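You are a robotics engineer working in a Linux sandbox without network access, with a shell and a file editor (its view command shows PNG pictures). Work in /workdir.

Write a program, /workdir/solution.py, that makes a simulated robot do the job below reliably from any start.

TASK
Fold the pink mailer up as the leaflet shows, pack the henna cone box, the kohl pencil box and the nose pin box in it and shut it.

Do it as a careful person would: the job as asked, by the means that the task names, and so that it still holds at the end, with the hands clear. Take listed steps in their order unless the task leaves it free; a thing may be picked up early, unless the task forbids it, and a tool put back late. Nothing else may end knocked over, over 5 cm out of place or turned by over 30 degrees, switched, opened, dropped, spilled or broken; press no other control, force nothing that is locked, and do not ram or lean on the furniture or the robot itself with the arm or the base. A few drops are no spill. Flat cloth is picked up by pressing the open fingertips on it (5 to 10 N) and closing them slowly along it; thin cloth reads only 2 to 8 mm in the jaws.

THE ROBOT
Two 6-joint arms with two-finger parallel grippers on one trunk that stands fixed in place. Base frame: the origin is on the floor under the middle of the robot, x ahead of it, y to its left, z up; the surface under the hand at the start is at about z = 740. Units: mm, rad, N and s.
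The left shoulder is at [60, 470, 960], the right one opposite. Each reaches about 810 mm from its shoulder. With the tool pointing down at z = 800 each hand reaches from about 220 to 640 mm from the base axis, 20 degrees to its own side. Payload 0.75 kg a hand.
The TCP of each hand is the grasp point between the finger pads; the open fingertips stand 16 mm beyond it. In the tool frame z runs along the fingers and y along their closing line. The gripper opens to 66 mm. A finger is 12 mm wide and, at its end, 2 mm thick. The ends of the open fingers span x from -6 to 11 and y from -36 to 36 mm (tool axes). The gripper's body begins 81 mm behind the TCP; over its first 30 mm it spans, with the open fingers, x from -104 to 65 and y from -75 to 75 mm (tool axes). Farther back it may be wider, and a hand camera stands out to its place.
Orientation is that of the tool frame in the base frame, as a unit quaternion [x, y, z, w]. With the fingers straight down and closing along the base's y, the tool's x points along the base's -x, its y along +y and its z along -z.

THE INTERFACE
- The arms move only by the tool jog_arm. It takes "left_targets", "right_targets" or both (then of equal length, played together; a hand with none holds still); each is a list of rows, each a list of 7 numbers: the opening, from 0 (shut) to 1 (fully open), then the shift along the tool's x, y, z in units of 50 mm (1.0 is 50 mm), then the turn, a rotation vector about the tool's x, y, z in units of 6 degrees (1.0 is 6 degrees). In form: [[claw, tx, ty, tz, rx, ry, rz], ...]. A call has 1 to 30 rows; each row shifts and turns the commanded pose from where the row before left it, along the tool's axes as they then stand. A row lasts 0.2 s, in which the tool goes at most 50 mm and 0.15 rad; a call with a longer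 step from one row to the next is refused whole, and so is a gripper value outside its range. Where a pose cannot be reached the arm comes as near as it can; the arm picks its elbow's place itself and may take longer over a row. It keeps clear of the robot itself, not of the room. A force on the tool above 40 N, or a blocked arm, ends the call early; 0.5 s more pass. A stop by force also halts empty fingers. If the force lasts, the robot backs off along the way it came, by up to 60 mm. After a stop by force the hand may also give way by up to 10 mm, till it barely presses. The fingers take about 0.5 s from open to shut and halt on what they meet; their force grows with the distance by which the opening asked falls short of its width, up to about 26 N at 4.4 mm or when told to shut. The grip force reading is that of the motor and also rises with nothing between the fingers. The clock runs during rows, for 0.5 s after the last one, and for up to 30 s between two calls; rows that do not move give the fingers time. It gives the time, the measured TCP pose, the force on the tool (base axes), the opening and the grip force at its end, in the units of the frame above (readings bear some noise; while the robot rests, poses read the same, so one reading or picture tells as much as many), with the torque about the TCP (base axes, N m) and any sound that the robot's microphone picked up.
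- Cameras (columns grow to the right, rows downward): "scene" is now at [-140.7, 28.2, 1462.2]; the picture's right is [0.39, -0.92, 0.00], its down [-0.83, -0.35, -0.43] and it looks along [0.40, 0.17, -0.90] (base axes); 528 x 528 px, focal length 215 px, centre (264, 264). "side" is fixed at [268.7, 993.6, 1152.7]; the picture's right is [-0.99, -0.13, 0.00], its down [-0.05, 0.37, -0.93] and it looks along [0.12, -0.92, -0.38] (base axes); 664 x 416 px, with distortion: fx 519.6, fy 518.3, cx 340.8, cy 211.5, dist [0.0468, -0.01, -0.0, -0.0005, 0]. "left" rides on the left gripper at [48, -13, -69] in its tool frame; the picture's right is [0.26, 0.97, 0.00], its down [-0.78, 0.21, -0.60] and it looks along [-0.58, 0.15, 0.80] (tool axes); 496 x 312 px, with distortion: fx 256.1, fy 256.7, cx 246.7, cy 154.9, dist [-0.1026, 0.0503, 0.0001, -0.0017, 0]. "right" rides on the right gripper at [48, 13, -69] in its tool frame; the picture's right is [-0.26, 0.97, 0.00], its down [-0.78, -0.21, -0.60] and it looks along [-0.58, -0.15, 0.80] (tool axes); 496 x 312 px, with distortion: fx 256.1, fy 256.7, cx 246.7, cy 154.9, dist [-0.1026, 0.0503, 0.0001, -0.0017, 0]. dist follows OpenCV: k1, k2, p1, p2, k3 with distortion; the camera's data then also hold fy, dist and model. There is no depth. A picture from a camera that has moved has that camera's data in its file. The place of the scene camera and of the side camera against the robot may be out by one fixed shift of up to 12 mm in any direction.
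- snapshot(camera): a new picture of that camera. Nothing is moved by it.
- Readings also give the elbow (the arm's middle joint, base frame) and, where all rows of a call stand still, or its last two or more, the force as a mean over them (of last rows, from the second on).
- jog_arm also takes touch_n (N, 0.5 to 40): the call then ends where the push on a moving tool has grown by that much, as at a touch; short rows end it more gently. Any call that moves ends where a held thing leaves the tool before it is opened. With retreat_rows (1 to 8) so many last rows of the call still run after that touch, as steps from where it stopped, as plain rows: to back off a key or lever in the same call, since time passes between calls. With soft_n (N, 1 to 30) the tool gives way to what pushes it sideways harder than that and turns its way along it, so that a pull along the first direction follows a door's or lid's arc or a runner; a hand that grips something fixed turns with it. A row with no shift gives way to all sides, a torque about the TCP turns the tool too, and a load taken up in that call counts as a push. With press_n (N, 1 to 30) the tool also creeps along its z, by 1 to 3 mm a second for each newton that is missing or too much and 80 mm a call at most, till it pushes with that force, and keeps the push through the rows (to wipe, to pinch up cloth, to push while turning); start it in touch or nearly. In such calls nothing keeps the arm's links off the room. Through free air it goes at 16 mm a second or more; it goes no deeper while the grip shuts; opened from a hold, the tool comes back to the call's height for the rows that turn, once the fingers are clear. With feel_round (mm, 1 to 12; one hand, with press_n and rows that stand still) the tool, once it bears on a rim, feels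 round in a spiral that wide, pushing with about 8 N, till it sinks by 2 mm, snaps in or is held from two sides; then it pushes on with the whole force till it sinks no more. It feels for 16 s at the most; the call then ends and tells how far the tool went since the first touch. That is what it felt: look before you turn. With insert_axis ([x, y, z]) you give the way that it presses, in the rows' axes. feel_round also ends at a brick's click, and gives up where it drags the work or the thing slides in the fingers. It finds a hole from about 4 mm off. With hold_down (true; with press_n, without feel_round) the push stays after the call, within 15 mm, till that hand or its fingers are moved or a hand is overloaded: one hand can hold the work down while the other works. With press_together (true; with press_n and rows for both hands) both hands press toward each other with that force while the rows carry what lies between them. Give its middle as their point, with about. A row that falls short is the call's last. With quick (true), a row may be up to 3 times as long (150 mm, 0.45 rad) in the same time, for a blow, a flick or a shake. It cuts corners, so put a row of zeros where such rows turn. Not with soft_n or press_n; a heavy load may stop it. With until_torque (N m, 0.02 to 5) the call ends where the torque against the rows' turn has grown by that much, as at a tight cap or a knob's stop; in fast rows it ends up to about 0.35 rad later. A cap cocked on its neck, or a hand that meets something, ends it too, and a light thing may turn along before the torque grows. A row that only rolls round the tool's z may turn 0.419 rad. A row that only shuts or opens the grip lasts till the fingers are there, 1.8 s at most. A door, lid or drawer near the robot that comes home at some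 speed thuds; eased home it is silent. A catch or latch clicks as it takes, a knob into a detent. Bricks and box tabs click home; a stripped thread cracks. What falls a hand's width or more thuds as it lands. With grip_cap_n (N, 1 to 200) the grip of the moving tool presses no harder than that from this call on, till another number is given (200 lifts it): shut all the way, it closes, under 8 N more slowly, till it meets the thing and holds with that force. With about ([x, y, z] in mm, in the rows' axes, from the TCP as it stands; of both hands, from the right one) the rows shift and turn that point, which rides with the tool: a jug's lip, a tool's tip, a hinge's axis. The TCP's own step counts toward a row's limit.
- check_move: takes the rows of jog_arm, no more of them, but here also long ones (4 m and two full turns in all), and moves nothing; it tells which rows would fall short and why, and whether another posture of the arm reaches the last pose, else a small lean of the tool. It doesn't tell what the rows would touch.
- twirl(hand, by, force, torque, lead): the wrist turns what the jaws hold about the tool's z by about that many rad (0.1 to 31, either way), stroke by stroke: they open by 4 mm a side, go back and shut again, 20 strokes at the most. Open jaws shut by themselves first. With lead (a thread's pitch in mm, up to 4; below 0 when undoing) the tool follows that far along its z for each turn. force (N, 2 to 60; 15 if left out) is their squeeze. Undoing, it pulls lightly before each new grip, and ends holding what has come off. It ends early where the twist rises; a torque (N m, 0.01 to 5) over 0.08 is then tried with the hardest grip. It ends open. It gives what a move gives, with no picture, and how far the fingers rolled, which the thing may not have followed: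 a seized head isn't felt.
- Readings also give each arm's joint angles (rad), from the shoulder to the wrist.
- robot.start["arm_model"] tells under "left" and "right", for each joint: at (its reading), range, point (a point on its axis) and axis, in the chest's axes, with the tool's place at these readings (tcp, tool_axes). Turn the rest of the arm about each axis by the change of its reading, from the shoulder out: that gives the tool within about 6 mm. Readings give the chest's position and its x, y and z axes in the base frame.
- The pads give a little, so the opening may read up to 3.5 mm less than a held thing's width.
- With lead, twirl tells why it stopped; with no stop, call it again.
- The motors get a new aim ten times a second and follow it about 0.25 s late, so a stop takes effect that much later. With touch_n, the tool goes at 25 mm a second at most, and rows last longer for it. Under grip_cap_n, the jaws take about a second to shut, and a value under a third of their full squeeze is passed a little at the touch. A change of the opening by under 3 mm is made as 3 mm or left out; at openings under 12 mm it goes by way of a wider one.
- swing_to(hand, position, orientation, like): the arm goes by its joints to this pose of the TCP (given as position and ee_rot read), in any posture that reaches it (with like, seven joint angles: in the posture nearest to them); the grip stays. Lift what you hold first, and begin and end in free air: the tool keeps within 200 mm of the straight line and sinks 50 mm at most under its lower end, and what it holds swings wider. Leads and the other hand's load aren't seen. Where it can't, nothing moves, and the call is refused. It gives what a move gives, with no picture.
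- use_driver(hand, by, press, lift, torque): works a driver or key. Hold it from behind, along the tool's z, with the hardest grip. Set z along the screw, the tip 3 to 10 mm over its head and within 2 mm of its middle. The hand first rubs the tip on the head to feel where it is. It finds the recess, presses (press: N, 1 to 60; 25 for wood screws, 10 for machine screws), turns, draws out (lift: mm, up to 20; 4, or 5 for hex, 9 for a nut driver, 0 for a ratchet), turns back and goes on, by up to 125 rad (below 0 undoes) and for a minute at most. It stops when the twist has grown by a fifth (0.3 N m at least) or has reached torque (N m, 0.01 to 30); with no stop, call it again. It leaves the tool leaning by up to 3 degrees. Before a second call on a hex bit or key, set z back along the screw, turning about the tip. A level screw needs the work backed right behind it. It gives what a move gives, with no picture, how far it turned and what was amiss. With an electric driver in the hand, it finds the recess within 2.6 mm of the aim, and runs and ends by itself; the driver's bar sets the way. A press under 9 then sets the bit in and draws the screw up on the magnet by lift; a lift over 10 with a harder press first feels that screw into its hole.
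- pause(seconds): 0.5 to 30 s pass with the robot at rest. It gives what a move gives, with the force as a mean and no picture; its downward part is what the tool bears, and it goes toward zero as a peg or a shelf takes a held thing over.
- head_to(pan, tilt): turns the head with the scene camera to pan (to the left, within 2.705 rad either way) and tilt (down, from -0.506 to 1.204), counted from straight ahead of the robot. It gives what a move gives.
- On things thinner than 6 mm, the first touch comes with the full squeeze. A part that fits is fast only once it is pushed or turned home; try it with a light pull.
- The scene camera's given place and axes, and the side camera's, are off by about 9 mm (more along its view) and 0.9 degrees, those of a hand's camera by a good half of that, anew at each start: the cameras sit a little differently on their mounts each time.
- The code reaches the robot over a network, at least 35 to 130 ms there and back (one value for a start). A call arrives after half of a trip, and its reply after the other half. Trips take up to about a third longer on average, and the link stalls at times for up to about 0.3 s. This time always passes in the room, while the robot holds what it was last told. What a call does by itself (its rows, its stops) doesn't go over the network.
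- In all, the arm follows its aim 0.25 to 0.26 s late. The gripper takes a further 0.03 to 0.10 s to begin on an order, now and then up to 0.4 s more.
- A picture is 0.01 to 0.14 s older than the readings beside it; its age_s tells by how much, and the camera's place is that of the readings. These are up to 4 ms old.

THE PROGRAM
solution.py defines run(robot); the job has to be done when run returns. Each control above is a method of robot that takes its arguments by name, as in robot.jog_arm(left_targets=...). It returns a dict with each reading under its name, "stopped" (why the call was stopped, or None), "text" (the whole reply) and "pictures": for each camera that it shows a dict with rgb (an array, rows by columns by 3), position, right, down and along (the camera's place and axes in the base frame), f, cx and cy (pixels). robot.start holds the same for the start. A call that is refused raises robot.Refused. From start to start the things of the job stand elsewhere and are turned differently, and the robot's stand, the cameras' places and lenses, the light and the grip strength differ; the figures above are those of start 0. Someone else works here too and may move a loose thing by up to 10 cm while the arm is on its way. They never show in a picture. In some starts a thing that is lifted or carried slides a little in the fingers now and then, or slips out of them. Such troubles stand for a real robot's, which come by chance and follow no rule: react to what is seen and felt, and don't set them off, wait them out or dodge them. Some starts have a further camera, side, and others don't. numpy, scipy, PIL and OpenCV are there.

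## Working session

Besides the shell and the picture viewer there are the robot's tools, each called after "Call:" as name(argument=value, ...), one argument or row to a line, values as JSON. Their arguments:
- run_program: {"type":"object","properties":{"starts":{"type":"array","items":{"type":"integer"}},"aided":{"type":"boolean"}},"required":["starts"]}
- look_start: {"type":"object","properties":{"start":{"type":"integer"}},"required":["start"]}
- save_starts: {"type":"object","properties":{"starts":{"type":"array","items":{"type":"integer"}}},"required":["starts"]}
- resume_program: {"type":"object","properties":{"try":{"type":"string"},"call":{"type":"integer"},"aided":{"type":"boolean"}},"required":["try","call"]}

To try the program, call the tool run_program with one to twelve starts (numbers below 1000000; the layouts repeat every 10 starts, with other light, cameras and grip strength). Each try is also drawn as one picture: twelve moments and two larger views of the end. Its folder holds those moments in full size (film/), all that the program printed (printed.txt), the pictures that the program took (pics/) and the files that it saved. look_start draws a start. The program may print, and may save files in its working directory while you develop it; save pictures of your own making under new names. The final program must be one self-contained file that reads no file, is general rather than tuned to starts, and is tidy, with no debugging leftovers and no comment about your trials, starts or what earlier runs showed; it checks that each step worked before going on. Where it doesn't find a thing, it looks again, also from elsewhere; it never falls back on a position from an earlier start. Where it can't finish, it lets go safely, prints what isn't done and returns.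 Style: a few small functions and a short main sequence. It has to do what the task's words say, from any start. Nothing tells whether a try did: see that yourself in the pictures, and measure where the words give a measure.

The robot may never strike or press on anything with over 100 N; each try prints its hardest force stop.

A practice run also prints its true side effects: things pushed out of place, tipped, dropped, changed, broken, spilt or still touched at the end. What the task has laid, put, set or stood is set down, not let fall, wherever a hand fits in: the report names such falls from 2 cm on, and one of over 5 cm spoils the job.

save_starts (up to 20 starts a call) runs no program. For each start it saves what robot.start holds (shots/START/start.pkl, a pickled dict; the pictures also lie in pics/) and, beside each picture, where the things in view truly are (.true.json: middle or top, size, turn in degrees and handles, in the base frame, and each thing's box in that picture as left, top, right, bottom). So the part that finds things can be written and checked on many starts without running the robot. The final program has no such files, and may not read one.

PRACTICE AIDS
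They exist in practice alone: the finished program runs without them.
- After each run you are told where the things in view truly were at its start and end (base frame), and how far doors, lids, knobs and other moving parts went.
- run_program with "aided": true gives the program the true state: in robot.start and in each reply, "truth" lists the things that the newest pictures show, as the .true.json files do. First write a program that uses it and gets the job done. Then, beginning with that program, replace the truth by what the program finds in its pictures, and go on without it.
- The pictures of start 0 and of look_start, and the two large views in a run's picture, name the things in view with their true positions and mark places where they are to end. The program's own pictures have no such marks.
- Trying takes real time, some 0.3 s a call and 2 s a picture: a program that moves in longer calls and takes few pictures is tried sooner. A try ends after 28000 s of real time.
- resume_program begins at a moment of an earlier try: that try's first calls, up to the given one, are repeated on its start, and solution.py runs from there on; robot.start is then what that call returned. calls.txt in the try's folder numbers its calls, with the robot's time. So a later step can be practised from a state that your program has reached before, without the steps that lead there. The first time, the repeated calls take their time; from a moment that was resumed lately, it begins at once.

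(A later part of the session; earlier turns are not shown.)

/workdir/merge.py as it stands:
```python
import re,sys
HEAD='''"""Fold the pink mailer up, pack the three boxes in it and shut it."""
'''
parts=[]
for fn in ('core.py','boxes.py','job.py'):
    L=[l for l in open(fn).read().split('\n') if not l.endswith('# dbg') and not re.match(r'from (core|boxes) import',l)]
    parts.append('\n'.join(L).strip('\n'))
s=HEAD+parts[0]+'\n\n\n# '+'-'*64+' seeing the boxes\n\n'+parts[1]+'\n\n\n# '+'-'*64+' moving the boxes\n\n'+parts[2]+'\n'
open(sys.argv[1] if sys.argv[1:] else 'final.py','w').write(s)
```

Call:
run_program(
  starts=[40,41,43,44,45,46,47,48,49,52],
  aided=true,
)

```text
start 40: the program ran to its end; ended at 1965 s after 1160 calls; force stops 0; side effects: none; picture: runs/086_start40/film.png
truly, at the start (base frame, mm): pink mailer middle [354.0, 168.0, 741.0], turned -71.0 degrees; henna cone box middle [319.0, 473.0, 749.0], turned 151.0 degrees; pink mailer inside top [357.0, 169.0, 743.0], turned -71.0 degrees; kohl pencil box middle [429.0, -138.0, 748.0], turned -61.0 degrees; nose pin box middle [543.0, -104.0, 749.0], turned -55.0 degrees; pink mailer right front ear middle [310.0, 27.0, 741.0], turned to -0.0 degrees (shut 90.0, open 0.0); pink mailer left outer wall middle [312.0, 291.0, 741.0], turned to -0.0 degrees (shut 90.0, open 0.0); pink mailer right wall top middle [406.0, 12.0, 741.0], turned to 0.0 degrees (shut 90.0, open 0.0); pink mailer left wall top middle [301.0, 324.0, 741.0], turned to 0.0 degrees (shut 90.0, open 0.0); pink mailer right inner wall middle [417.0, -21.0, 741.0], turned to 0.0 degrees (shut 90.0, open 0.0); pink mailer right outer wall middle [395.0, 45.0, 741.0], turned to -0.0 degrees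 (shut 90.0, open 0.0); pink mailer left back ear middle [397.0, 309.0, 741.0], turned to 0.0 degrees (shut 90.0, open 0.0); pink mailer left front ear middle [233.0, 254.0, 741.0], turned to -0.0 degrees (shut 90.0, open 0.0); pink mailer back wall middle [437.0, 196.0, 741.0], turned to -0.0 degrees (shut 90.0, open 0.0); pink mailer left inner wall middle [290.0, 357.0, 741.0], turned to 0.0 degrees (shut 90.0, open 0.0); pink mailer front wall middle [270.0, 140.0, 741.0], turned to 0.0 degrees (shut 90.0, open 0.0)
truly, at the end (base frame, mm): scrap tray middle [373.0, -320.0, 751.0], turned -90.0 degrees; pink mailer left wall top middle [351.0, 117.0, 804.0], turned to 91.5 degrees (shut 90.0, open 0.0); pink mailer right wall top middle [353.0, -73.0, 804.0], turned to 93.1 degrees (shut 90.0, open 0.0); pink mailer right outer wall middle [353.0, -77.0, 773.0], turned to 89.6 degrees (shut 90.0, open 0.0); pink mailer left outer wall middle [351.0, 120.0, 773.0], turned to 89.6 degrees (shut 90.0, open 0.0); pink mailer right lid wing middle [354.0, -65.0, 779.0], turned to 90.0 degrees (shut 90.0, open 0.0); pink mailer left lid wing middle [352.0, 108.0, 779.0], turned to 91.1 degrees (shut 90.0, open 0.0); pink mailer right inner wall middle [353.0, -70.0, 773.0], turned to 86.2 degrees (shut 90.0, open 0.0); pink mailer left inner wall middle [351.0, 113.0, 773.0], turned to 87.9 degrees (shut 90.0, open 0.0); pierced copper dome middle [493.0, -350.0, 769.0], turned 90.0 degrees; pink mailer lid middle [353.0, 22.0, 802.0], turned to 91.4 degrees (shut 90.0, open 0.0); pink mailer front wall middle [295.0, 21.0, 773.0], turned to 89.3 degrees (shut 90.0, open 0.0); pink mailer tuck flap middle [298.0, 21.0, 772.0], turned to 88.2 degrees (shut 90.0,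 open 0.0); clay guard ring middle [493.0, -450.0, 749.0], turned 90.0 degrees; pink mailer back wall middle [408.0, 22.0, 773.0], turned to 91.0 degrees (shut 90.0, open 0.0); incense burner middle [373.0, -550.0, 771.0], turned -90.0 degrees
truly, parts that move: pink mailer right front ear turns from 90 (shut) to 0 (open) degrees: -0 at the start, -14.7 to 146.4 on the way, 89.5 at the end; pink mailer left outer wall turns from 90 (shut) to 0 (open) degrees: -0 at the start, -0 to 91.8 on the way, 89.6 at the end; pink mailer right wall top turns from 90 (shut) to 0 (open) degrees: 0 at the start, -3.6 to 94.9 on the way, 93.1 at the end; pink mailer left wall top turns from 90 (shut) to 0 (open) degrees: 0 at the start, -4 to 94.6 on the way, 91.5 at the end; pink mailer right inner wall turns from 90 (shut) to 0 (open) degrees: 0 at the start, 0 to 139.4 on the way, 86.2 at the end; pink mailer right outer wall turns from 90 (shut) to 0 (open) degrees: -0 at the start, -0 to 90.5 on the way, 89.6 at the end; pink mailer left back ear turns from 90 (shut) to 0 (open) degrees: 0 at the start, -0.1 to 154.9 on the way, 89.5 at the end; pink mailer left front ear turns from 90 (shut) to 0 (open) degrees: -0 at the start, -14.7 to 142.5 on the way, 89.5 at the end
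The mailer is folded, packed and shut.

start 41: the program ran to its end; ended at 2316 s after 1382 calls; force stops 0; side effects: none; picture: runs/086_start41/film.png
truly, at the start (base frame, mm): pink mailer middle [310.0, 72.0, 741.0], turned -54.0 degrees; henna cone box middle [597.0, 389.0, 749.0], turned 56.0 degrees; pink mailer inside top [313.0, 75.0, 743.0], turned -54.0 degrees; kohl pencil box middle [447.0, -253.0, 748.0], turned 32.0 degrees; nose pin box middle [592.0, -83.0, 749.0], turned -147.0 degrees; pink mailer right front ear middle [310.0, -76.0, 741.0], turned to -0.0 degrees (shut 90.0, open 0.0); pink mailer left back ear middle [309.0, 220.0, 741.0], turned to 0.0 degrees (shut 90.0, open 0.0); pink mailer left outer wall middle [233.0, 177.0, 741.0], turned to -0.0 degrees (shut 90.0, open 0.0); pink mailer left wall top middle [212.0, 205.0, 741.0], turned to 0.0 degrees (shut 90.0, open 0.0); pink mailer back wall middle [381.0, 125.0, 741.0], turned to -0.0 degrees (shut 90.0, open 0.0); pink mailer left lid wing middle [385.0, 265.0, 741.0], turned to 0.0 degrees (shut 90.0, open 0.0); pink mailer front wall middle [239.0, 21.0, 741.0], turned to 0.0 degrees (shut 90.0, open 0.0); pink mailer left inner wall middle [192.0, 233.0, 741.0], turned to 0.0 degrees (shut 90.0, open 0.0); pink mailer right outer wall middle [386.0, -32.0, 741.0], turned to -0.0 degrees (shut 90.0, open 0.0); pink mailer right wall top middle [407.0, -61.0, 741.0], turned to 0.0 degrees (shut 90.0, open 0.0); pink mailer right inner wall middle [427.0, -88.0, 741.0], turned to 0.0 degrees (shut 90.0, open 0.0)
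truly, at the end (base frame, mm): pink mailer left wall top middle [365.0, 116.0, 804.0], turned to 91.2 degrees (shut 90.0, open 0.0); pink mailer right wall top middle [367.0, -75.0, 804.0], turned to 93.6 degrees (shut 90.0, open 0.0); pink mailer left outer wall middle [365.0, 119.0, 773.0], turned to 89.6 degrees (shut 90.0, open 0.0); pink mailer left lid wing middle [366.0, 108.0, 779.0], turned to 89.6 degrees (shut 90.0, open 0.0); pink mailer left inner wall middle [365.0, 112.0, 773.0], turned to 88.2 degrees (shut 90.0, open 0.0); pink mailer right outer wall middle [367.0, -78.0, 773.0], turned to 89.6 degrees (shut 90.0, open 0.0); pink mailer right lid wing middle [368.0, -66.0, 779.0], turned to 91.3 degrees (shut 90.0, open 0.0); pink mailer right inner wall middle [367.0, -71.0, 773.0], turned to 85.7 degrees (shut 90.0, open 0.0); scrap tray middle [373.0, -420.0, 751.0], turned -90.0 degrees; pink mailer lid middle [366.0, 20.0, 802.0], turned to 91.2 degrees (shut 90.0, open 0.0); pink mailer front wall middle [309.0, 20.0, 773.0], turned to 89.2 degrees (shut 90.0, open 0.0); pink mailer tuck flap middle [312.0, 20.0, 772.0], turned to 88.4 degrees (shut 90.0, open 0.0); pierced copper dome middle [493.0, -450.0, 769.0], turned 90.0 degrees; pink mailer back wall middle [422.0, 21.0, 773.0], turned to 91.1 degrees (shut 90.0, open 0.0); clay guard ring middle [493.0, -550.0, 749.0], turned 90.0 degrees
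truly, parts that move: pink mailer right front ear turns from 90 (shut) to 0 (open) degrees: -0 at the start, -17.4 to 144.5 on the way, 89.5 at the end; pink mailer left back ear turns from 90 (shut) to 0 (open) degrees: 0 at the start, 0 to 155.9 on the way, 89.5 at the end; pink mailer left outer wall turns from 90 (shut) to 0 (open) degrees: -0 at the start, -0 to 92.6 on the way, 89.6 at the end; pink mailer left wall top turns from 90 (shut) to 0 (open) degrees: 0 at the start, -0.4 to 94.4 on the way, 91.2 at the end; pink mailer back wall turns from 90 (shut) to 0 (open) degrees: -0 at the start, -0 to 91.2 on the way, 91.1 at the end; pink mailer left lid wing turns from 90 (shut) to 0 (open) degrees: 0 at the start, 0 to 155.6 on the way, 89.6 at the end; pink mailer front wall turns from 90 (shut) to 0 (open) degrees: 0 at the start, 0 to 142.8 on the way, 89.2 at the end; pink mailer left inner wall turns from 90 (shut) to 0 (open) degrees: 0 at the start, 0 to 135.8 on the way, 88.2 at the end
The mailer is folded, packed and shut.

start 43: the program ran to its end; ended at 2118 s after 1216 calls; force stops 0; side effects: none; picture: runs/086_start43/film.png
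truly, at the start (base frame, mm): pink mailer middle [340.0, -124.0, 741.0], turned -73.0 degrees; henna cone box middle [592.0, 348.0, 749.0], turned 103.0 degrees; pink mailer inside top [344.0, -123.0, 743.0], turned -73.0 degrees; kohl pencil box middle [602.0, -350.0, 748.0], turned -88.0 degrees; nose pin box middle [503.0, -296.0, 749.0], turned 0.0 degrees; pink mailer left inner wall middle [280.0, 66.0, 741.0], turned to 0.0 degrees (shut 90.0, open 0.0); pink mailer left wall top middle [290.0, 33.0, 741.0], turned to 0.0 degrees (shut 90.0, open 0.0); pink mailer left back ear middle [386.0, 17.0, 741.0], turned to 0.0 degrees (shut 90.0, open 0.0); pink mailer left outer wall middle [301.0, 0.0, 741.0], turned to -0.0 degrees (shut 90.0, open 0.0); pink mailer left lid wing middle [473.0, 34.0, 741.0], turned to 0.0 degrees (shut 90.0, open 0.0); pink mailer left front ear middle [221.0, -36.0, 741.0], turned to -0.0 degrees (shut 90.0, open 0.0); pink mailer back wall middle [424.0, -97.0, 741.0], turned to -0.0 degrees (shut 90.0, open 0.0); pink mailer lid middle [506.0, -71.0, 741.0], turned to -0.0 degrees (shut 90.0, open 0.0); pink mailer right outer wall middle [379.0, -248.0, 741.0], turned to -0.0 degrees (shut 90.0, open 0.0); pink mailer right wall top middle [389.0, -281.0, 741.0], turned to 0.0 degrees (shut 90.0, open 0.0); pink mailer right front ear middle [293.0, -264.0, 741.0], turned to -0.0 degrees (shut 90.0, open 0.0)
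truly, at the end (base frame, mm): pink mailer left wall top middle [349.0, 114.0, 804.0], turned to 91.1 degrees (shut 90.0, open 0.0); pink mailer right wall top middle [349.0, -76.0, 804.0], turned to 91.3 degrees (shut 90.0, open 0.0); pink mailer left outer wall middle [349.0, 117.0, 773.0], turned to 89.6 degrees (shut 90.0, open 0.0); pink mailer left lid wing middle [350.0, 106.0, 779.0], turned to 90.1 degrees (shut 90.0, open 0.0); pink mailer left inner wall middle [349.0, 110.0, 773.0], turned to 88.2 degrees (shut 90.0, open 0.0); pink mailer right outer wall middle [349.0, -80.0, 773.0], turned to 89.6 degrees (shut 90.0, open 0.0); pink mailer right lid wing middle [350.0, -68.0, 779.0], turned to 90.1 degrees (shut 90.0, open 0.0); pink mailer right inner wall middle [349.0, -73.0, 773.0], turned to 88.0 degrees (shut 90.0, open 0.0); pink mailer lid middle [349.0, 19.0, 802.0], turned to 91.3 degrees (shut 90.0, open 0.0); scrap tray middle [423.0, -470.0, 751.0], turned -90.0 degrees; pink mailer front wall middle [292.0, 19.0, 773.0], turned to 89.3 degrees (shut 90.0, open 0.0); pink mailer tuck flap middle [295.0, 19.0, 772.0], turned to 88.3 degrees (shut 90.0, open 0.0); pink mailer back wall middle [405.0, 19.0, 773.0], turned to 91.1 degrees (shut 90.0, open 0.0); pierced copper dome middle [543.0, -500.0, 769.0], turned 90.0 degrees
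truly, parts that move: pink mailer left inner wall turns from 90 (shut) to 0 (open) degrees: 0 at the start, 0 to 135.1 on the way, 88.2 at the end; pink mailer left wall top turns from 90 (shut) to 0 (open) degrees: 0 at the start, 0 to 94.3 on the way, 91.1 at the end; pink mailer left back ear turns from 90 (shut) to 0 (open) degrees: 0 at the start, 0 to 160.6 on the way, 89.5 at the end; pink mailer left outer wall turns from 90 (shut) to 0 (open) degrees: -0 at the start, -0 to 93.5 on the way, 89.6 at the end; pink mailer left lid wing turns from 90 (shut) to 0 (open) degrees: 0 at the start, -0.4 to 156 on the way, 90.1 at the end; pink mailer left front ear turns from 90 (shut) to 0 (open) degrees: -0 at the start, -17.9 to 144.6 on the way, 89.5 at the end; pink mailer back wall turns from 90 (shut) to 0 (open) degrees: -0 at the start, -0 to 91.2 on the way, 91.1 at the end; pink mailer lid turns from 90 (shut) to 0 (open) degrees: -0 at the start, -95.7 to 91.3 on the way, 91.3 at the end
The mailer is folded, packed and shut.

start 44: the program ran to its end; ended at 1039 s after 611 calls; force stops 1, the hardest at 47 N; side effects: eid box right inner is still touched; picture: runs/086_start44/film.png
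truly, at the start (base frame, mm): pink mailer middle [342.0, 54.0, 741.0], turned -75.0 degrees; henna cone box middle [564.0, 334.0, 749.0], turned -67.0 degrees; pink mailer inside top [345.0, 55.0, 743.0], turned -75.0 degrees; kohl pencil box middle [605.0, -302.0, 748.0], turned -153.0 degrees; nose pin box middle [474.0, -277.0, 749.0], turned -56.0 degrees; pink mailer right inner wall middle [392.0, -138.0, 741.0], turned to 0.0 degrees (shut 90.0, open 0.0); pink mailer right wall top middle [383.0, -105.0, 741.0], turned to 0.0 degrees (shut 90.0, open 0.0); pink mailer right front ear middle [288.0, -84.0, 741.0], turned to -0.0 degrees (shut 90.0, open 0.0); pink mailer right outer wall middle [374.0, -72.0, 741.0], turned to -0.0 degrees (shut 90.0, open 0.0); pink mailer left outer wall middle [309.0, 180.0, 741.0], turned to -0.0 degrees (shut 90.0, open 0.0); pink mailer left back ear middle [395.0, 192.0, 741.0], turned to 0.0 degrees (shut 90.0, open 0.0); pink mailer left wall top middle [300.0, 214.0, 741.0], turned to 0.0 degrees (shut 90.0, open 0.0); pink mailer back wall middle [427.0, 76.0, 741.0], turned to -0.0 degrees (shut 90.0, open 0.0); pink mailer left front ear middle [227.0, 149.0, 741.0], turned to -0.0 degrees (shut 90.0, open 0.0); pink mailer front wall middle [257.0, 32.0, 741.0], turned to 0.0 degrees (shut 90.0, open 0.0); pink mailer left inner wall middle [291.0, 247.0, 741.0], turned to 0.0 degrees (shut 90.0, open 0.0)
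truly, at the end (base frame, mm): pink mailer middle [348.0, 20.0, 779.0], turned -102.0 degrees; henna cone box middle [564.0, 334.0, 749.0], turned -67.0 degrees; kohl pencil box middle [605.0, -302.0, 748.0], turned -153.0 degrees; nose pin box middle [474.0, -277.0, 749.0], turned -56.0 degrees; pink mailer right inner wall middle [368.0, -91.0, 827.0], turned to 79.3 degrees (shut 90.0, open 0.0); pink mailer right front ear middle [324.0, -73.0, 824.0], turned to 86.7 degrees (shut 90.0, open 0.0); pink mailer right wall top middle [356.0, -120.0, 819.0], turned to 33.9 degrees (shut 90.0, open 0.0); pink mailer right outer wall middle [341.0, -98.0, 798.0], turned to 54.3 degrees (shut 90.0, open 0.0); pink mailer front wall middle [326.0, 25.0, 841.0], turned to 87.4 degrees (shut 90.0, open 0.0); pink mailer right back ear middle [373.0, -83.0, 780.0], turned to 88.5 degrees (shut 90.0, open 0.0); pink mailer left inner wall middle [388.0, 105.0, 803.0], turned to 99.0 degrees (shut 90.0, open 0.0); pink mailer left outer wall middle [388.0, 112.0, 802.0], turned to 89.6 degrees (shut 90.0, open 0.0); pink mailer left wall top middle [408.0, 105.0, 826.0], turned to 80.2 degrees (shut 90.0, open 0.0); pink mailer right lid wing middle [463.0, -116.0, 771.0], turned to 0.3 degrees (shut 90.0, open 0.0); pink mailer back wall middle [411.0, 7.0, 763.0], turned to 86.5 degrees (shut 90.0, open 0.0); pink mailer lid middle [485.0, -8.0, 771.0], turned to -59.9 degrees (shut 90.0, open 0.0)
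truly, parts that move: pink mailer right inner wall turns from 90 (shut) to 0 (open) degrees: 0 at the start, 0 to 135.9 on the way, 79.3 at the end; pink mailer right wall top turns from 90 (shut) to 0 (open) degrees: 0 at the start, -1.4 to 60.3 on the way, 33.9 at the end; pink mailer right front ear turns from 90 (shut) to 0 (open) degrees: -0 at the start, -17.5 to 148.5 on the way, 86.7 at the end; pink mailer right outer wall turns from 90 (shut) to 0 (open) degrees: -0 at the start, -0 to 90.5 on the way, 54.3 at the end; pink mailer left outer wall turns from 90 (shut) to 0 (open) degrees: -0 at the start, -0 to 92.9 on the way, 89.6 at the end; pink mailer left back ear turns from 90 (shut) to 0 (open) degrees: 0 at the start, 0 to 157.9 on the way, 90.2 at the end; pink mailer left wall top turns from 90 (shut) to 0 (open) degrees: 0 at the start, -3.3 to 82 on the way, 80.2 at the end; pink mailer back wall turns from 90 (shut) to 0 (open) degrees: -0 at the start, -0 to 91.1 on the way, 86.5 at the end
Stopped: a move was cut short: stopped in row 14 (left hand): the force on the tool passed its limit at 47 N (the readings are from after the stop); the commanded pose is now the measured one. Not done: folding the back and side walls, folding the wings, packing the boxes, shutting the lid.

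start 45: the program ran to its end; ended at 1187 s after 702 calls; force stops 1, the hardest at 42 N; side effects: none; picture: runs/086_start45/film.png
truly, at the start (base frame, mm): pink mailer middle [317.0, 130.0, 741.0], turned -60.0 degrees; henna cone box middle [349.0, 485.0, 749.0], turned 52.0 degrees; pink mailer inside top [320.0, 132.0, 743.0], turned -60.0 degrees; kohl pencil box middle [323.0, -151.0, 748.0], turned 146.0 degrees; nose pin box middle [515.0, -154.0, 749.0], turned -10.0 degrees; pink mailer right front ear middle [302.0, -17.0, 741.0], turned to -0.0 degrees (shut 90.0, open 0.0); pink mailer right outer wall middle [382.0, 17.0, 741.0], turned to -0.0 degrees (shut 90.0, open 0.0); pink mailer right wall top middle [399.0, -13.0, 741.0], turned to 0.0 degrees (shut 90.0, open 0.0); pink mailer right inner wall middle [416.0, -43.0, 741.0], turned to 0.0 degrees (shut 90.0, open 0.0); pink mailer left lid wing middle [414.0, 312.0, 741.0], turned to 0.0 degrees (shut 90.0, open 0.0); pink mailer front wall middle [241.0, 86.0, 741.0], turned to 0.0 degrees (shut 90.0, open 0.0); pink mailer left back ear middle [332.0, 277.0, 741.0], turned to 0.0 degrees (shut 90.0, open 0.0); pink mailer tuck flap middle [540.0, 258.0, 741.0], turned to -0.0 degrees (shut 90.0, open 0.0); pink mailer lid middle [468.0, 217.0, 741.0], turned to -0.0 degrees (shut 90.0, open 0.0); pink mailer right back ear middle [452.0, 69.0, 741.0], turned to 0.0 degrees (shut 90.0, open 0.0); pink mailer back wall middle [393.0, 174.0, 741.0], turned to -0.0 degrees (shut 90.0, open 0.0)
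truly, at the end (base frame, mm): pink mailer middle [360.0, -6.0, 741.0], turned -92.0 degrees; henna cone box middle [349.0, 485.0, 749.0], turned 52.0 degrees; kohl pencil box middle [269.0, -328.0, 748.0], turned -90.0 degrees; nose pin box middle [519.0, -268.0, 749.0], turned 174.0 degrees; pink mailer left wall top middle [363.0, 90.0, 805.0], turned to 79.2 degrees (shut 90.0, open 0.0); pink mailer left inner wall middle [363.0, 86.0, 775.0], turned to 100.0 degrees (shut 90.0, open 0.0); pink mailer left outer wall middle [363.0, 93.0, 773.0], turned to 89.6 degrees (shut 90.0, open 0.0); pink mailer left front ear middle [331.0, 90.0, 773.0], turned to 89.5 degrees (shut 90.0, open 0.0); pink mailer left lid wing middle [474.0, 101.0, 830.0], turned to 0.4 degrees (shut 90.0, open 0.0); pink mailer back wall middle [419.0, -7.0, 773.0], turned to 86.0 degrees (shut 90.0, open 0.0); pink mailer lid middle [470.0, -9.0, 829.0], turned to -58.9 degrees (shut 90.0, open 0.0); pink mailer front wall middle [303.0, -4.0, 773.0], turned to 87.9 degrees (shut 90.0, open 0.0); pink mailer tuck flap middle [544.0, -11.0, 867.0], turned to -0.0 degrees (shut 90.0, open 0.0); pink mailer right back ear middle [391.0, -102.0, 773.0], turned to 89.1 degrees (shut 90.0, open 0.0); pink mailer right lid wing middle [467.0, -119.0, 830.0], turned to 0.0 degrees (shut 90.0, open 0.0); pink mailer right outer wall middle [357.0, -136.0, 742.0], turned to 0.1 degrees (shut 90.0, open 0.0)
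truly, parts that move: pink mailer right front ear turns from 90 (shut) to 0 (open) degrees: -0 at the start, -17.3 to 143.2 on the way, 80.9 at the end; pink mailer right outer wall turns from 90 (shut) to 0 (open) degrees: -0 at the start, -0 to 0.2 on the way, 0.1 at the end; pink mailer right wall top turns from 90 (shut) to 0 (open) degrees: 0 at the start, 0 to 0.2 on the way, 0.1 at the end; pink mailer right inner wall turns from 90 (shut) to 0 (open) degrees: 0 at the start, 0 to 0 on the way, -0 at the end; pink mailer left lid wing turns from 90 (shut) to 0 (open) degrees: 0 at the start, 0 to 0.4 on the way, 0.4 at the end; pink mailer front wall turns from 90 (shut) to 0 (open) degrees: 0 at the start, 0 to 142.7 on the way, 87.9 at the end; pink mailer left back ear turns from 90 (shut) to 0 (open) degrees: 0 at the start, -0.1 to 155.4 on the way, 89.5 at the end; pink mailer tuck flap turns from 90 (shut) to 0 (open) degrees: -0 at the start, -0 to -0 on the way, -0 at the end
Stopped: a move was cut short: stopped in row 3 (right hand): the force on the tool passed its limit at 42 N (the readings are from after the stop); the commanded pose is now the measured one. Not done: folding the back and side walls, folding the wings, packing the boxes, shutting the lid.

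start 46: the program ran to its end; ended at 2111 s after 1257 calls; force stops 0; side effects: none; picture: runs/086_start46/film.png
truly, at the start (base frame, mm): pink mailer middle [330.0, 42.0, 741.0], turned -94.0 degrees; henna cone box middle [614.0, 385.0, 749.0], turned -178.0 degrees; pink mailer inside top [334.0, 42.0, 743.0], turned -94.0 degrees; kohl pencil box middle [559.0, -178.0, 748.0], turned -93.0 degrees; nose pin box middle [668.0, -114.0, 749.0], turned 90.0 degrees; pink mailer right back ear middle [409.0, -83.0, 741.0], turned to 0.0 degrees (shut 90.0, open 0.0); pink mailer right inner wall middle [317.0, -156.0, 741.0], turned to 0.0 degrees (shut 90.0, open 0.0); pink mailer right wall top middle [320.0, -122.0, 741.0], turned to 0.0 degrees (shut 90.0, open 0.0); pink mailer right outer wall middle [322.0, -87.0, 741.0], turned to -0.0 degrees (shut 90.0, open 0.0); pink mailer right lid wing middle [498.0, -79.0, 741.0], turned to 0.0 degrees (shut 90.0, open 0.0); scrap tray middle [423.0, -320.0, 751.0], turned -90.0 degrees; pink mailer right front ear middle [236.0, -72.0, 741.0], turned to -0.0 degrees (shut 90.0, open 0.0); pink mailer back wall middle [418.0, 37.0, 741.0], turned to -0.0 degrees (shut 90.0, open 0.0); pink mailer left outer wall middle [339.0, 172.0, 741.0], turned to -0.0 degrees (shut 90.0, open 0.0); pink mailer lid middle [504.0, 31.0, 741.0], turned to -0.0 degrees (shut 90.0, open 0.0); pink mailer left wall top middle [341.0, 207.0, 741.0], turned to 0.0 degrees (shut 90.0, open 0.0)
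truly, at the end (base frame, mm): pink mailer left wall top middle [360.0, 115.0, 804.0], turned to 91.4 degrees (shut 90.0, open 0.0); pink mailer right wall top middle [360.0, -76.0, 804.0], turned to 91.9 degrees (shut 90.0, open 0.0); scrap tray middle [423.0, -320.0, 751.0], turned -90.0 degrees; pink mailer left outer wall middle [360.0, 118.0, 773.0], turned to 89.6 degrees (shut 90.0, open 0.0); pink mailer left lid wing middle [361.0, 106.0, 779.0], turned to 90.7 degrees (shut 90.0, open 0.0); pink mailer left inner wall middle [360.0, 111.0, 773.0], turned to 88.0 degrees (shut 90.0, open 0.0); pink mailer right outer wall middle [360.0, -79.0, 773.0], turned to 89.6 degrees (shut 90.0, open 0.0); pink mailer right lid wing middle [361.0, -68.0, 779.0], turned to 90.1 degrees (shut 90.0, open 0.0); pink mailer right inner wall middle [360.0, -72.0, 773.0], turned to 87.4 degrees (shut 90.0, open 0.0); pink mailer lid middle [360.0, 19.0, 802.0], turned to 91.4 degrees (shut 90.0, open 0.0); pierced copper dome middle [542.0, -349.0, 769.0], turned 90.0 degrees; pink mailer front wall middle [303.0, 19.0, 773.0], turned to 89.3 degrees (shut 90.0, open 0.0); pink mailer tuck flap middle [306.0, 19.0, 772.0], turned to 88.2 degrees (shut 90.0, open 0.0); pink mailer back wall middle [416.0, 19.0, 773.0], turned to 91.0 degrees (shut 90.0, open 0.0); clay guard ring middle [543.0, -450.0, 749.0], turned 90.0 degrees; incense burner middle [423.0, -550.0, 771.0], turned -90.0 degrees
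truly, parts that move: pink mailer right back ear turns from 90 (shut) to 0 (open) degrees: 0 at the start, 0 to 158.2 on the way, 89.5 at the end; pink mailer right inner wall turns from 90 (shut) to 0 (open) degrees: 0 at the start, 0 to 133.9 on the way, 87.4 at the end; pink mailer right wall top turns from 90 (shut) to 0 (open) degrees: 0 at the start, -1.4 to 93.5 on the way, 91.9 at the end; pink mailer right outer wall turns from 90 (shut) to 0 (open) degrees: -0 at the start, -0 to 90.5 on the way, 89.6 at the end; pink mailer right lid wing turns from 90 (shut) to 0 (open) degrees: 0 at the start, 0 to 156.2 on the way, 90.1 at the end; pink mailer right front ear turns from 90 (shut) to 0 (open) degrees: -0 at the start, -14.4 to 142.9 on the way, 89.5 at the end; pink mailer back wall turns from 90 (shut) to 0 (open) degrees: -0 at the start, -0 to 91.2 on the way, 91 at the end; pink mailer left outer wall turns from 90 (shut) to 0 (open) degrees: -0 at the start, -0 to 92.2 on the way, 89.6 at the end
The mailer is folded, packed and shut.

start 47: the program ran to its end; ended at 2121 s after 1210 calls; force stops 0; side effects: none; picture: runs/086_start47/film.png
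truly, at the start (base frame, mm): pink mailer middle [291.0, 118.0, 741.0], turned -97.0 degrees; henna cone box middle [363.0, 471.0, 749.0], turned -127.0 degrees; pink mailer inside top [295.0, 117.0, 743.0], turned -97.0 degrees; kohl pencil box middle [346.0, -159.0, 748.0], turned -115.0 degrees; nose pin box middle [580.0, -183.0, 749.0], turned -66.0 degrees; pink mailer left outer wall middle [307.0, 247.0, 741.0], turned to -0.0 degrees (shut 90.0, open 0.0); pink mailer left back ear middle [392.0, 226.0, 741.0], turned to 0.0 degrees (shut 90.0, open 0.0); pink mailer left wall top middle [311.0, 281.0, 741.0], turned to 0.0 degrees (shut 90.0, open 0.0); pink mailer left inner wall middle [315.0, 315.0, 741.0], turned to 0.0 degrees (shut 90.0, open 0.0); pink mailer left front ear middle [220.0, 247.0, 741.0], turned to -0.0 degrees (shut 90.0, open 0.0); pink mailer back wall middle [379.0, 107.0, 741.0], turned to -0.0 degrees (shut 90.0, open 0.0); pink mailer left lid wing middle [478.0, 206.0, 741.0], turned to 0.0 degrees (shut 90.0, open 0.0); pink mailer right inner wall middle [267.0, -80.0, 741.0], turned to 0.0 degrees (shut 90.0, open 0.0); pink mailer right wall top middle [271.0, -46.0, 741.0], turned to 0.0 degrees (shut 90.0, open 0.0); pink mailer front wall middle [204.0, 128.0, 741.0], turned to 0.0 degrees (shut 90.0, open 0.0); pink mailer right outer wall middle [275.0, -11.0, 741.0], turned to -0.0 degrees (shut 90.0, open 0.0)
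truly, at the end (base frame, mm): pink mailer left wall top middle [366.0, 112.0, 804.0], turned to 91.5 degrees (shut 90.0, open 0.0); scrap tray middle [373.0, -320.0, 751.0], turned -90.0 degrees; pink mailer right wall top middle [366.0, -78.0, 804.0], turned to 93.1 degrees (shut 90.0, open 0.0); pink mailer left outer wall middle [366.0, 116.0, 773.0], turned to 89.6 degrees (shut 90.0, open 0.0); pink mailer left lid wing middle [367.0, 104.0, 779.0], turned to 91.1 degrees (shut 90.0, open 0.0); pink mailer right outer wall middle [366.0, -81.0, 773.0], turned to 89.6 degrees (shut 90.0, open 0.0); pink mailer left inner wall middle [366.0, 109.0, 773.0], turned to 87.8 degrees (shut 90.0, open 0.0); pink mailer right lid wing middle [367.0, -70.0, 779.0], turned to 89.7 degrees (shut 90.0, open 0.0); pink mailer right inner wall middle [366.0, -74.0, 773.0], turned to 86.2 degrees (shut 90.0, open 0.0); pierced copper dome middle [493.0, -350.0, 769.0], turned 90.0 degrees; pink mailer lid middle [366.0, 17.0, 802.0], turned to 91.2 degrees (shut 90.0, open 0.0); pink mailer front wall middle [309.0, 17.0, 773.0], turned to 89.2 degrees (shut 90.0, open 0.0); pink mailer tuck flap middle [312.0, 17.0, 772.0], turned to 88.4 degrees (shut 90.0, open 0.0); clay guard ring middle [493.0, -450.0, 749.0], turned 90.0 degrees; pink mailer back wall middle [422.0, 17.0, 773.0], turned to 91.1 degrees (shut 90.0, open 0.0); incense burner middle [373.0, -550.0, 771.0], turned -90.0 degrees
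truly, parts that move: pink mailer left outer wall turns from 90 (shut) to 0 (open) degrees: -0 at the start, -0 to 92.3 on the way, 89.6 at the end; pink mailer left back ear turns from 90 (shut) to 0 (open) degrees: 0 at the start, 0 to 155.5 on the way, 89.5 at the end; pink mailer left wall top turns from 90 (shut) to 0 (open) degrees: 0 at the start, -3.9 to 94.3 on the way, 91.5 at the end; pink mailer left inner wall turns from 90 (shut) to 0 (open) degrees: 0 at the start, 0 to 136.6 on the way, 87.8 at the end; pink mailer left front ear turns from 90 (shut) to 0 (open) degrees: -0 at the start, -17 to 145.9 on the way, 89.5 at the end; pink mailer back wall turns from 90 (shut) to 0 (open) degrees: -0 at the start, -0 to 91.2 on the way, 91.1 at the end; pink mailer left lid wing turns from 90 (shut) to 0 (open) degrees: 0 at the start, 0 to 157.7 on the way, 91.1 at the end; pink mailer right inner wall turns from 90 (shut) to 0 (open) degrees: 0 at the start, 0 to 140.2 on the way, 86.2 at the end
The mailer is folded, packed and shut.

start 48: the program ran to its end; ended at 1408 s after 888 calls; force stops 3, the hardest at 49 N; side effects: eid box right side is still touched; eid box right inner is still touched; eid box front is still touched; picture: runs/086_start48/film.png
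truly, at the start (base frame, mm): pink mailer middle [354.0, 17.0, 741.0], turned -116.0 degrees; henna cone box middle [606.0, 277.0, 749.0], turned -106.0 degrees; pink mailer inside top [358.0, 15.0, 743.0], turned -116.0 degrees; kohl pencil box middle [584.0, -280.0, 748.0], turned -86.0 degrees; nose pin box middle [356.0, -233.0, 749.0], turned -170.0 degrees; pink mailer right back ear middle [379.0, -129.0, 741.0], turned to 0.0 degrees (shut 90.0, open 0.0); pink mailer right inner wall middle [266.0, -162.0, 741.0], turned to 0.0 degrees (shut 90.0, open 0.0); pink mailer right wall top middle [281.0, -131.0, 741.0], turned to 0.0 degrees (shut 90.0, open 0.0); pink mailer right lid wing middle [462.0, -159.0, 741.0], turned to 0.0 degrees (shut 90.0, open 0.0); pink mailer right outer wall middle [297.0, -100.0, 741.0], turned to -0.0 degrees (shut 90.0, open 0.0); pink mailer left front ear middle [329.0, 163.0, 741.0], turned to -0.0 degrees (shut 90.0, open 0.0); pink mailer left outer wall middle [412.0, 134.0, 741.0], turned to -0.0 degrees (shut 90.0, open 0.0); pink mailer front wall middle [275.0, 56.0, 741.0], turned to 0.0 degrees (shut 90.0, open 0.0); pink mailer back wall middle [433.0, -22.0, 741.0], turned to -0.0 degrees (shut 90.0, open 0.0); pink mailer left wall top middle [427.0, 165.0, 741.0], turned to 0.0 degrees (shut 90.0, open 0.0); pink mailer right front ear middle [223.0, -52.0, 741.0], turned to -0.0 degrees (shut 90.0, open 0.0)
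truly, at the end (base frame, mm): pink mailer middle [326.0, -11.0, 788.0], turned -96.0 degrees; henna cone box middle [606.0, 277.0, 749.0], turned -106.0 degrees; kohl pencil box middle [584.0, -280.0, 748.0], turned -86.0 degrees; nose pin box middle [355.0, -326.0, 749.0], turned 179.0 degrees; pink mailer right wall top middle [350.0, -107.0, 861.0], turned to 37.6 degrees (shut 90.0, open 0.0); pink mailer right front ear middle [305.0, -96.0, 848.0], turned to 88.8 degrees (shut 90.0, open 0.0); pink mailer right inner wall middle [345.0, -81.0, 844.0], turned to 93.9 degrees (shut 90.0, open 0.0); pink mailer right outer wall middle [332.0, -108.0, 832.0], turned to 83.6 degrees (shut 90.0, open 0.0); pink mailer right back ear middle [361.0, -108.0, 814.0], turned to 88.7 degrees (shut 90.0, open 0.0); pink mailer left front ear middle [327.0, 91.0, 815.0], turned to 89.5 degrees (shut 90.0, open 0.0); pink mailer front wall middle [295.0, 3.0, 844.0], turned to 87.3 degrees (shut 90.0, open 0.0); pink mailer left wall top middle [372.0, 88.0, 825.0], turned to 75.2 degrees (shut 90.0, open 0.0); pink mailer left inner wall middle [355.0, 81.0, 800.0], turned to 103.9 degrees (shut 90.0, open 0.0); pink mailer left outer wall middle [354.0, 88.0, 797.0], turned to 89.7 degrees (shut 90.0, open 0.0); pink mailer back wall middle [392.0, -19.0, 784.0], turned to 86.3 degrees (shut 90.0, open 0.0); pink mailer right lid wing middle [453.0, -132.0, 826.0], turned to 0.1 degrees (shut 90.0, open 0.0)
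truly, parts that move: pink mailer right back ear turns from 90 (shut) to 0 (open) degrees: 0 at the start, 0 to 156.3 on the way, 88.7 at the end; pink mailer right inner wall turns from 90 (shut) to 0 (open) degrees: 0 at the start, 0 to 139.6 on the way, 93.9 at the end; pink mailer right wall top turns from 90 (shut) to 0 (open) degrees: 0 at the start, -4 to 60.5 on the way, 37.6 at the end; pink mailer right lid wing turns from 90 (shut) to 0 (open) degrees: 0 at the start, 0 to 0.2 on the way, 0.1 at the end; pink mailer right outer wall turns from 90 (shut) to 0 (open) degrees: -0 at the start, -0 to 90.5 on the way, 83.6 at the end; pink mailer left front ear turns from 90 (shut) to 0 (open) degrees: -0 at the start, -12.7 to 143.8 on the way, 89.5 at the end; pink mailer left outer wall turns from 90 (shut) to 0 (open) degrees: -0 at the start, -0 to 91.8 on the way, 89.7 at the end; pink mailer front wall turns from 90 (shut) to 0 (open) degrees: 0 at the start, 0 to 141 on the way, 87.3 at the end
Stopped: a move was cut short: stopped in row 14 (left hand): the force on the tool passed its limit at 43 N (the readings are from after the stop); the commanded pose is now the measured one. Not done: folding the back and side walls, folding the wings, packing the boxes, shutting the lid.

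start 49: the program ran to its end; ended at 2312 s after 1308 calls; force stops 1, the hardest at 43 N; side effects: none; picture: runs/086_start49/film.png
truly, at the start (base frame, mm): pink mailer middle [297.0, 85.0, 741.0], turned -77.0 degrees; henna cone box middle [440.0, 471.0, 749.0], turned -11.0 degrees; pink mailer inside top [301.0, 86.0, 743.0], turned -77.0 degrees; kohl pencil box middle [581.0, -70.0, 748.0], turned 104.0 degrees; nose pin box middle [451.0, -140.0, 749.0], turned -161.0 degrees; pink mailer right outer wall middle [326.0, -42.0, 741.0], turned to -0.0 degrees (shut 90.0, open 0.0); pink mailer right front ear middle [239.0, -51.0, 741.0], turned to -0.0 degrees (shut 90.0, open 0.0); pink mailer right wall top middle [334.0, -76.0, 741.0], turned to 0.0 degrees (shut 90.0, open 0.0); pink mailer right inner wall middle [341.0, -109.0, 741.0], turned to 0.0 degrees (shut 90.0, open 0.0); pink mailer left lid wing middle [444.0, 231.0, 741.0], turned to 0.0 degrees (shut 90.0, open 0.0); pink mailer left back ear middle [356.0, 221.0, 741.0], turned to 0.0 degrees (shut 90.0, open 0.0); pink mailer right back ear middle [408.0, -13.0, 741.0], turned to 0.0 degrees (shut 90.0, open 0.0); pink mailer front wall middle [212.0, 65.0, 741.0], turned to 0.0 degrees (shut 90.0, open 0.0); pink mailer left inner wall middle [254.0, 279.0, 741.0], turned to 0.0 degrees (shut 90.0, open 0.0); pink mailer left wall top middle [261.0, 246.0, 741.0], turned to 0.0 degrees (shut 90.0, open 0.0); pink mailer left outer wall middle [269.0, 212.0, 741.0], turned to -0.0 degrees (shut 90.0, open 0.0)
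truly, at the end (base frame, mm): scrap tray middle [373.0, -320.0, 751.0], turned -90.0 degrees; pink mailer left wall top middle [365.0, 112.0, 804.0], turned to 91.2 degrees (shut 90.0, open 0.0); pink mailer right wall top middle [365.0, -78.0, 804.0], turned to 92.7 degrees (shut 90.0, open 0.0); pink mailer left outer wall middle [365.0, 116.0, 773.0], turned to 89.6 degrees (shut 90.0, open 0.0); pink mailer right outer wall middle [365.0, -82.0, 773.0], turned to 89.6 degrees (shut 90.0, open 0.0); pink mailer left lid wing middle [366.0, 103.0, 779.0], turned to 92.1 degrees (shut 90.0, open 0.0); pink mailer left inner wall middle [365.0, 108.0, 773.0], turned to 88.1 degrees (shut 90.0, open 0.0); pink mailer right lid wing middle [366.0, -70.0, 779.0], turned to 90.1 degrees (shut 90.0, open 0.0); pink mailer right inner wall middle [365.0, -74.0, 773.0], turned to 86.6 degrees (shut 90.0, open 0.0); pierced copper dome middle [493.0, -350.0, 769.0], turned 90.0 degrees; pink mailer lid middle [366.0, 17.0, 802.0], turned to 91.4 degrees (shut 90.0, open 0.0); pink mailer front wall middle [308.0, 17.0, 773.0], turned to 89.3 degrees (shut 90.0, open 0.0); pink mailer tuck flap middle [311.0, 17.0, 772.0], turned to 88.2 degrees (shut 90.0, open 0.0); clay guard ring middle [493.0, -450.0, 749.0], turned 90.0 degrees; pink mailer back wall middle [421.0, 17.0, 773.0], turned to 91.0 degrees (shut 90.0, open 0.0); incense burner middle [373.0, -550.0, 771.0], turned -90.0 degrees
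truly, parts that move: pink mailer right outer wall turns from 90 (shut) to 0 (open) degrees: -0 at the start, -1.3 to 90.5 on the way, 89.6 at the end; pink mailer right front ear turns from 90 (shut) to 0 (open) degrees: -0 at the start, -16.7 to 143.9 on the way, 89.5 at the end; pink mailer right wall top turns from 90 (shut) to 0 (open) degrees: 0 at the start, -4.2 to 95 on the way, 92.7 at the end; pink mailer right inner wall turns from 90 (shut) to 0 (open) degrees: 0 at the start, 0 to 139.2 on the way, 86.6 at the end; pink mailer left lid wing turns from 90 (shut) to 0 (open) degrees: 0 at the start, 0 to 158.5 on the way, 92.1 at the end; pink mailer left back ear turns from 90 (shut) to 0 (open) degrees: 0 at the start, 0 to 154.4 on the way, 89.5 at the end; pink mailer right back ear turns from 90 (shut) to 0 (open) degrees: 0 at the start, 0 to 154.4 on the way, 89.5 at the end; pink mailer front wall turns from 90 (shut) to 0 (open) degrees: 0 at the start, 0 to 142.5 on the way, 89.3 at the end
The mailer is folded, packed and shut.

start 52: the program ran to its end; ended at 2106 s after 1272 calls; force stops 0; side effects: none; picture: runs/086_start52/film.png
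truly, at the start (base frame, mm): pink mailer middle [353.0, 43.0, 741.0], turned -121.0 degrees; henna cone box middle [608.0, 468.0, 749.0], turned -180.0 degrees; pink mailer inside top [356.0, 41.0, 743.0], turned -121.0 degrees; kohl pencil box middle [442.0, -181.0, 751.0], turned 23.0 degrees; nose pin box middle [610.0, -107.0, 751.0], turned -59.0 degrees; pink mailer right back ear middle [366.0, -105.0, 741.0], turned to -0.0 degrees (shut 90.0, open 0.0); pink mailer right outer wall middle [287.0, -69.0, 741.0], turned to -0.0 degrees (shut 90.0, open 0.0); pink mailer right wall top middle [269.0, -99.0, 741.0], turned to -0.0 degrees (shut 90.0, open 0.0); pink mailer right inner wall middle [251.0, -129.0, 741.0], turned to -0.0 degrees (shut 90.0, open 0.0); pink mailer right lid wing middle [447.0, -141.0, 741.0], turned to -0.0 degrees (shut 90.0, open 0.0); pink mailer back wall middle [429.0, -2.0, 741.0], turned to -0.0 degrees (shut 90.0, open 0.0); pink mailer left front ear middle [339.0, 190.0, 741.0], turned to -0.0 degrees (shut 90.0, open 0.0); pink mailer right front ear middle [217.0, -16.0, 741.0], turned to -0.0 degrees (shut 90.0, open 0.0); pink mailer left wall top middle [437.0, 185.0, 741.0], turned to 0.0 degrees (shut 90.0, open 0.0); pink mailer lid middle [503.0, -46.0, 741.0], turned to -0.0 degrees (shut 90.0, open 0.0); pink mailer left outer wall middle [419.0, 155.0, 741.0], turned to -0.0 degrees (shut 90.0, open 0.0)
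truly, at the end (base frame, mm): pink mailer left wall top middle [371.0, 112.0, 804.0], turned to 90.9 degrees (shut 90.0, open 0.0); pink mailer right wall top middle [371.0, -78.0, 804.0], turned to 93.1 degrees (shut 90.0, open 0.0); scrap tray middle [423.0, -320.0, 751.0], turned -90.0 degrees; pink mailer left outer wall middle [371.0, 115.0, 773.0], turned to 89.6 degrees (shut 90.0, open 0.0); pink mailer left lid wing middle [372.0, 104.0, 779.0], turned to 89.9 degrees (shut 90.0, open 0.0); pink mailer right outer wall middle [371.0, -82.0, 773.0], turned to 89.6 degrees (shut 90.0, open 0.0); pink mailer left inner wall middle [371.0, 108.0, 773.0], turned to 88.5 degrees (shut 90.0, open 0.0); pink mailer right lid wing middle [372.0, -70.0, 779.0], turned to 90.3 degrees (shut 90.0, open 0.0); pink mailer right inner wall middle [371.0, -75.0, 773.0], turned to 86.2 degrees (shut 90.0, open 0.0); pierced copper dome middle [543.0, -350.0, 769.0], turned 90.0 degrees; pink mailer lid middle [372.0, 17.0, 802.0], turned to 91.2 degrees (shut 90.0, open 0.0); pink mailer front wall middle [314.0, 17.0, 773.0], turned to 89.2 degrees (shut 90.0, open 0.0); pink mailer tuck flap middle [317.0, 17.0, 772.0], turned to 88.4 degrees (shut 90.0, open 0.0); pink mailer back wall middle [427.0, 17.0, 773.0], turned to 91.2 degrees (shut 90.0, open 0.0); clay guard ring middle [543.0, -450.0, 749.0], turned 90.0 degrees; incense burner middle [423.0, -550.0, 771.0], turned -90.0 degrees
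truly, parts that move: pink mailer right back ear turns from 90 (shut) to 0 (open) degrees: -0 at the start, -0 to 156.9 on the way, 89.5 at the end; pink mailer right outer wall turns from 90 (shut) to 0 (open) degrees: -0 at the start, -0 to 90.5 on the way, 89.6 at the end; pink mailer right wall top turns from 90 (shut) to 0 (open) degrees: -0 at the start, -3.5 to 94.4 on the way, 93.1 at the end; pink mailer right inner wall turns from 90 (shut) to 0 (open) degrees: -0 at the start, -0 to 140.2 on the way, 86.2 at the end; pink mailer right lid wing turns from 90 (shut) to 0 (open) degrees: -0 at the start, -0.3 to 156.5 on the way, 90.3 at the end; pink mailer back wall turns from 90 (shut) to 0 (open) degrees: -0 at the start, -0 to 91.2 on the way, 91.2 at the end; pink mailer left front ear turns from 90 (shut) to 0 (open) degrees: -0 at the start, -10.8 to 139.3 on the way, 89.5 at the end; pink mailer right front ear turns from 90 (shut) to 0 (open) degrees: -0 at the start, -10.8 to 147.2 on the way, 89.5 at the end
The mailer is folded, packed and shut.
```

```bash
cd /workdir; for s in 44 45 48 49; do echo "== $s"; grep -n "STOP" runs/086_start$s/trace.txt | cut -c1-200; done; cat lo.sh; tail -22 runs/086_start44/log.txt | cut -c1-200
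```

```text
== 44
302:829.2 fold_walls.close_side:687 l -12 81 39 F2,-3,1 g36 | 22 -97 38 F-3,-2,6 g2 | STOP stopped in row 2 (left hand): the held thing left the tool; the comman  
380:1011.3 fold_walls.close_side:687 r -13 99 22 F-0,1,6 g8 | -11 -90 34 F1,-0,-0 g17 | STOP stopped in row 2 (right hand): the held thing left the tool; the comma  
390:1029.7 latch_side.press_top:719 l -72 81 63 F-1,2,7 g0 | -4 -113 29 F-1,-2,6 g9 | STOP stopped in row 14 (left hand): the force on the tool passed its limit   
== 45
223:590.6 stand_up.lift_edge:477 l -90 19 38 F-2,3,0 g11 | 49 -28 7 F-1,-1,6 g66 | STOP stopped in row 5 (left hand): the held thing left the tool; the comman  
421:1102.2 fold_walls.close_side:687 l -11 82 41 F-1,0,2 g35 | 24 -95 41 F-1,-1,6 g2 | STOP stopped in row 2 (left hand): the held thing left the tool; the comman  
425:1108.0 fold_walls.close_side:687 l -12 87 32 F0,-1,1 g25 | 25 -96 41 F-2,-1,5 g2 | STOP stopped in row 1 (left hand): the held thing left the tool; the comman  
428:1112.0 fold_walls.close_side:687 l -12 92 32 F1,-1,0 g18 | 24 -95 41 F-0,-0,4 g2 | STOP stopped in row 1 (left hand): the held thing left the tool; the comman  
454:1178.7 latch_side.press_top:729 r -16 99 24 F-0,-0,4 g9 | 13 111 74 F-1,-1,1 g0 | STOP stopped in row 3 (right hand): the force on the tool passed its limit  CLICK 
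== 48
474:1167.6 fold_walls.close_side:687 l -12 82 38 F0,0,0 g36 | 25 -96 41 F-3,-3,6 g2 | STOP stopped in row 2 (left hand): the held thing left the tool; the comman  
478:1172.5 fold_walls.close_side:687 l -12 86 34 F-0,1,1 g25 | 24 -97 41 F-1,-2,4 g2 | STOP stopped in row 1 (left hand): the held thing left the tool; the comman  
481:1176.7 fold_walls.close_side:687 l -11 90 32 F-0,-1,1 g18 | 24 -97 41 F-1,-2,6 g2 | STOP stopped in row 3 (left hand): the held thing left the tool; the comman  
505:1239.0 latch_side.press_top:725 r -18 99 23 F-0,-0,5 g9 | 15 112 74 F-1,-1,0 g0 | STOP stopped in row 2 (right hand): the force on the tool passed its limit  CLICK 
524:1283.8 raise_side.stand_up:503 r -14 99 24 F0,-0,5 g8 | 5 -158 64 F1,1,2 g0 | STOP stopped in row 4 (right hand): the held thing left the tool; the comma  
530:1291.3 stand_up.lift_edge:465 r -69 29 24 F-0,1,1 g8 | 20 -199 66 F-2,-3,1 g38 | STOP stopped in row 1 (right hand): the force on the tool passed its limit   
587:1399.0 latch_side.press_top:719 l -78 85 58 F2,-1,-1 g0 | -2 -110 27 F-1,-1,4 g8 | STOP stopped in row 14 (left hand): the force on the tool passed its limit   
== 49
415:1122.0 fold_walls.close_side:687 l -10 85 35 F1,2,2 g24 | 26 -96 40 F-2,-2,5 g2 | STOP stopped in row 1 (left hand): the held thing left the tool; the comman  
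418:1126.9 fold_walls.close_side:687 l -12 91 32 F1,-1,0 g18 | 25 -96 40 F-2,-2,7 g2 | STOP stopped in row 3 (left hand): the held thing left the tool; the comman  
444:1194.9 latch_side.press_top:725 r -16 98 25 F0,-0,4 g9 | 12 109 73 F-1,-1,1 g0 | STOP stopped in row 2 (right hand): the force on the tool passed its limit  CLICK 
463:1242.1 raise_side.stand_up:503 r -14 96 25 F1,1,5 g8 | 1 -157 63 F1,1,4 g0 | STOP stopped in row 4 (right hand): the held thing left the tool; the comma  
783:2027.3 shut.crease_flap:843 l 111 -14 164 F-0,0,1 g7 | -1 -93 71 F0,0,2 g66 | STOP stopped in row 3 (left hand): the held thing left the tool; the comman  
# usage: lo.sh rundir [grep pattern]
grep "${2:-.}" runs/$1*/log.txt | grep -v "^pin" | sed 's/  */ /g; s/\[ /[/g' | cut -c1-${3:-140}
Stopped: a move was cut short: stopped in row 14 (left hand): the force on the tool passed its limit at 47 N (the readings are from after the stop); the commanded pose is now the measured one. Not don
Traceback (most recent call last):
  File "/workdir/job.py", line 909, in run
    stage(rig)
    ~~~~~^^^^^
  File "/workdir/job.py", line 765, in fold_walls
    latch_side(rig, right)
    ~~~~~~~~~~^^^^^^^^^^^^
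  File "/workdir/job.py", line 737, in latch_side
    press_top(rig, rig.other(arm))
    ~~~~~~~~~^^^^^^^^^^^^^^^^^^^^^
  File "/workdir/job.py", line 719, in press_top
    rig.swing({arm: at(-75, 150)})
    ~~~~~~~~~^^^^^^^^^^^^^^^^^^^^^
  File "/workdir/core.py", line 374, in swing
    self.play(rows)
    ~~~~~~~~~^^^^^^
  File "/workdir/core.py", line 277, in play
    raise Stopped(f"a move was cut short: {stopped or 'out of reach'}")
core.Stopped: a move was cut short: stopped in row 14 (left hand): the force on the tool passed its limit at 47 N (the readings are from after the stop); the commanded pose is now the measured one

[21] failed [366.    5.7   4.5] Ri=120 Rt=60 F [-1  2  8] [ -2 -12  21] gap 0 9
```

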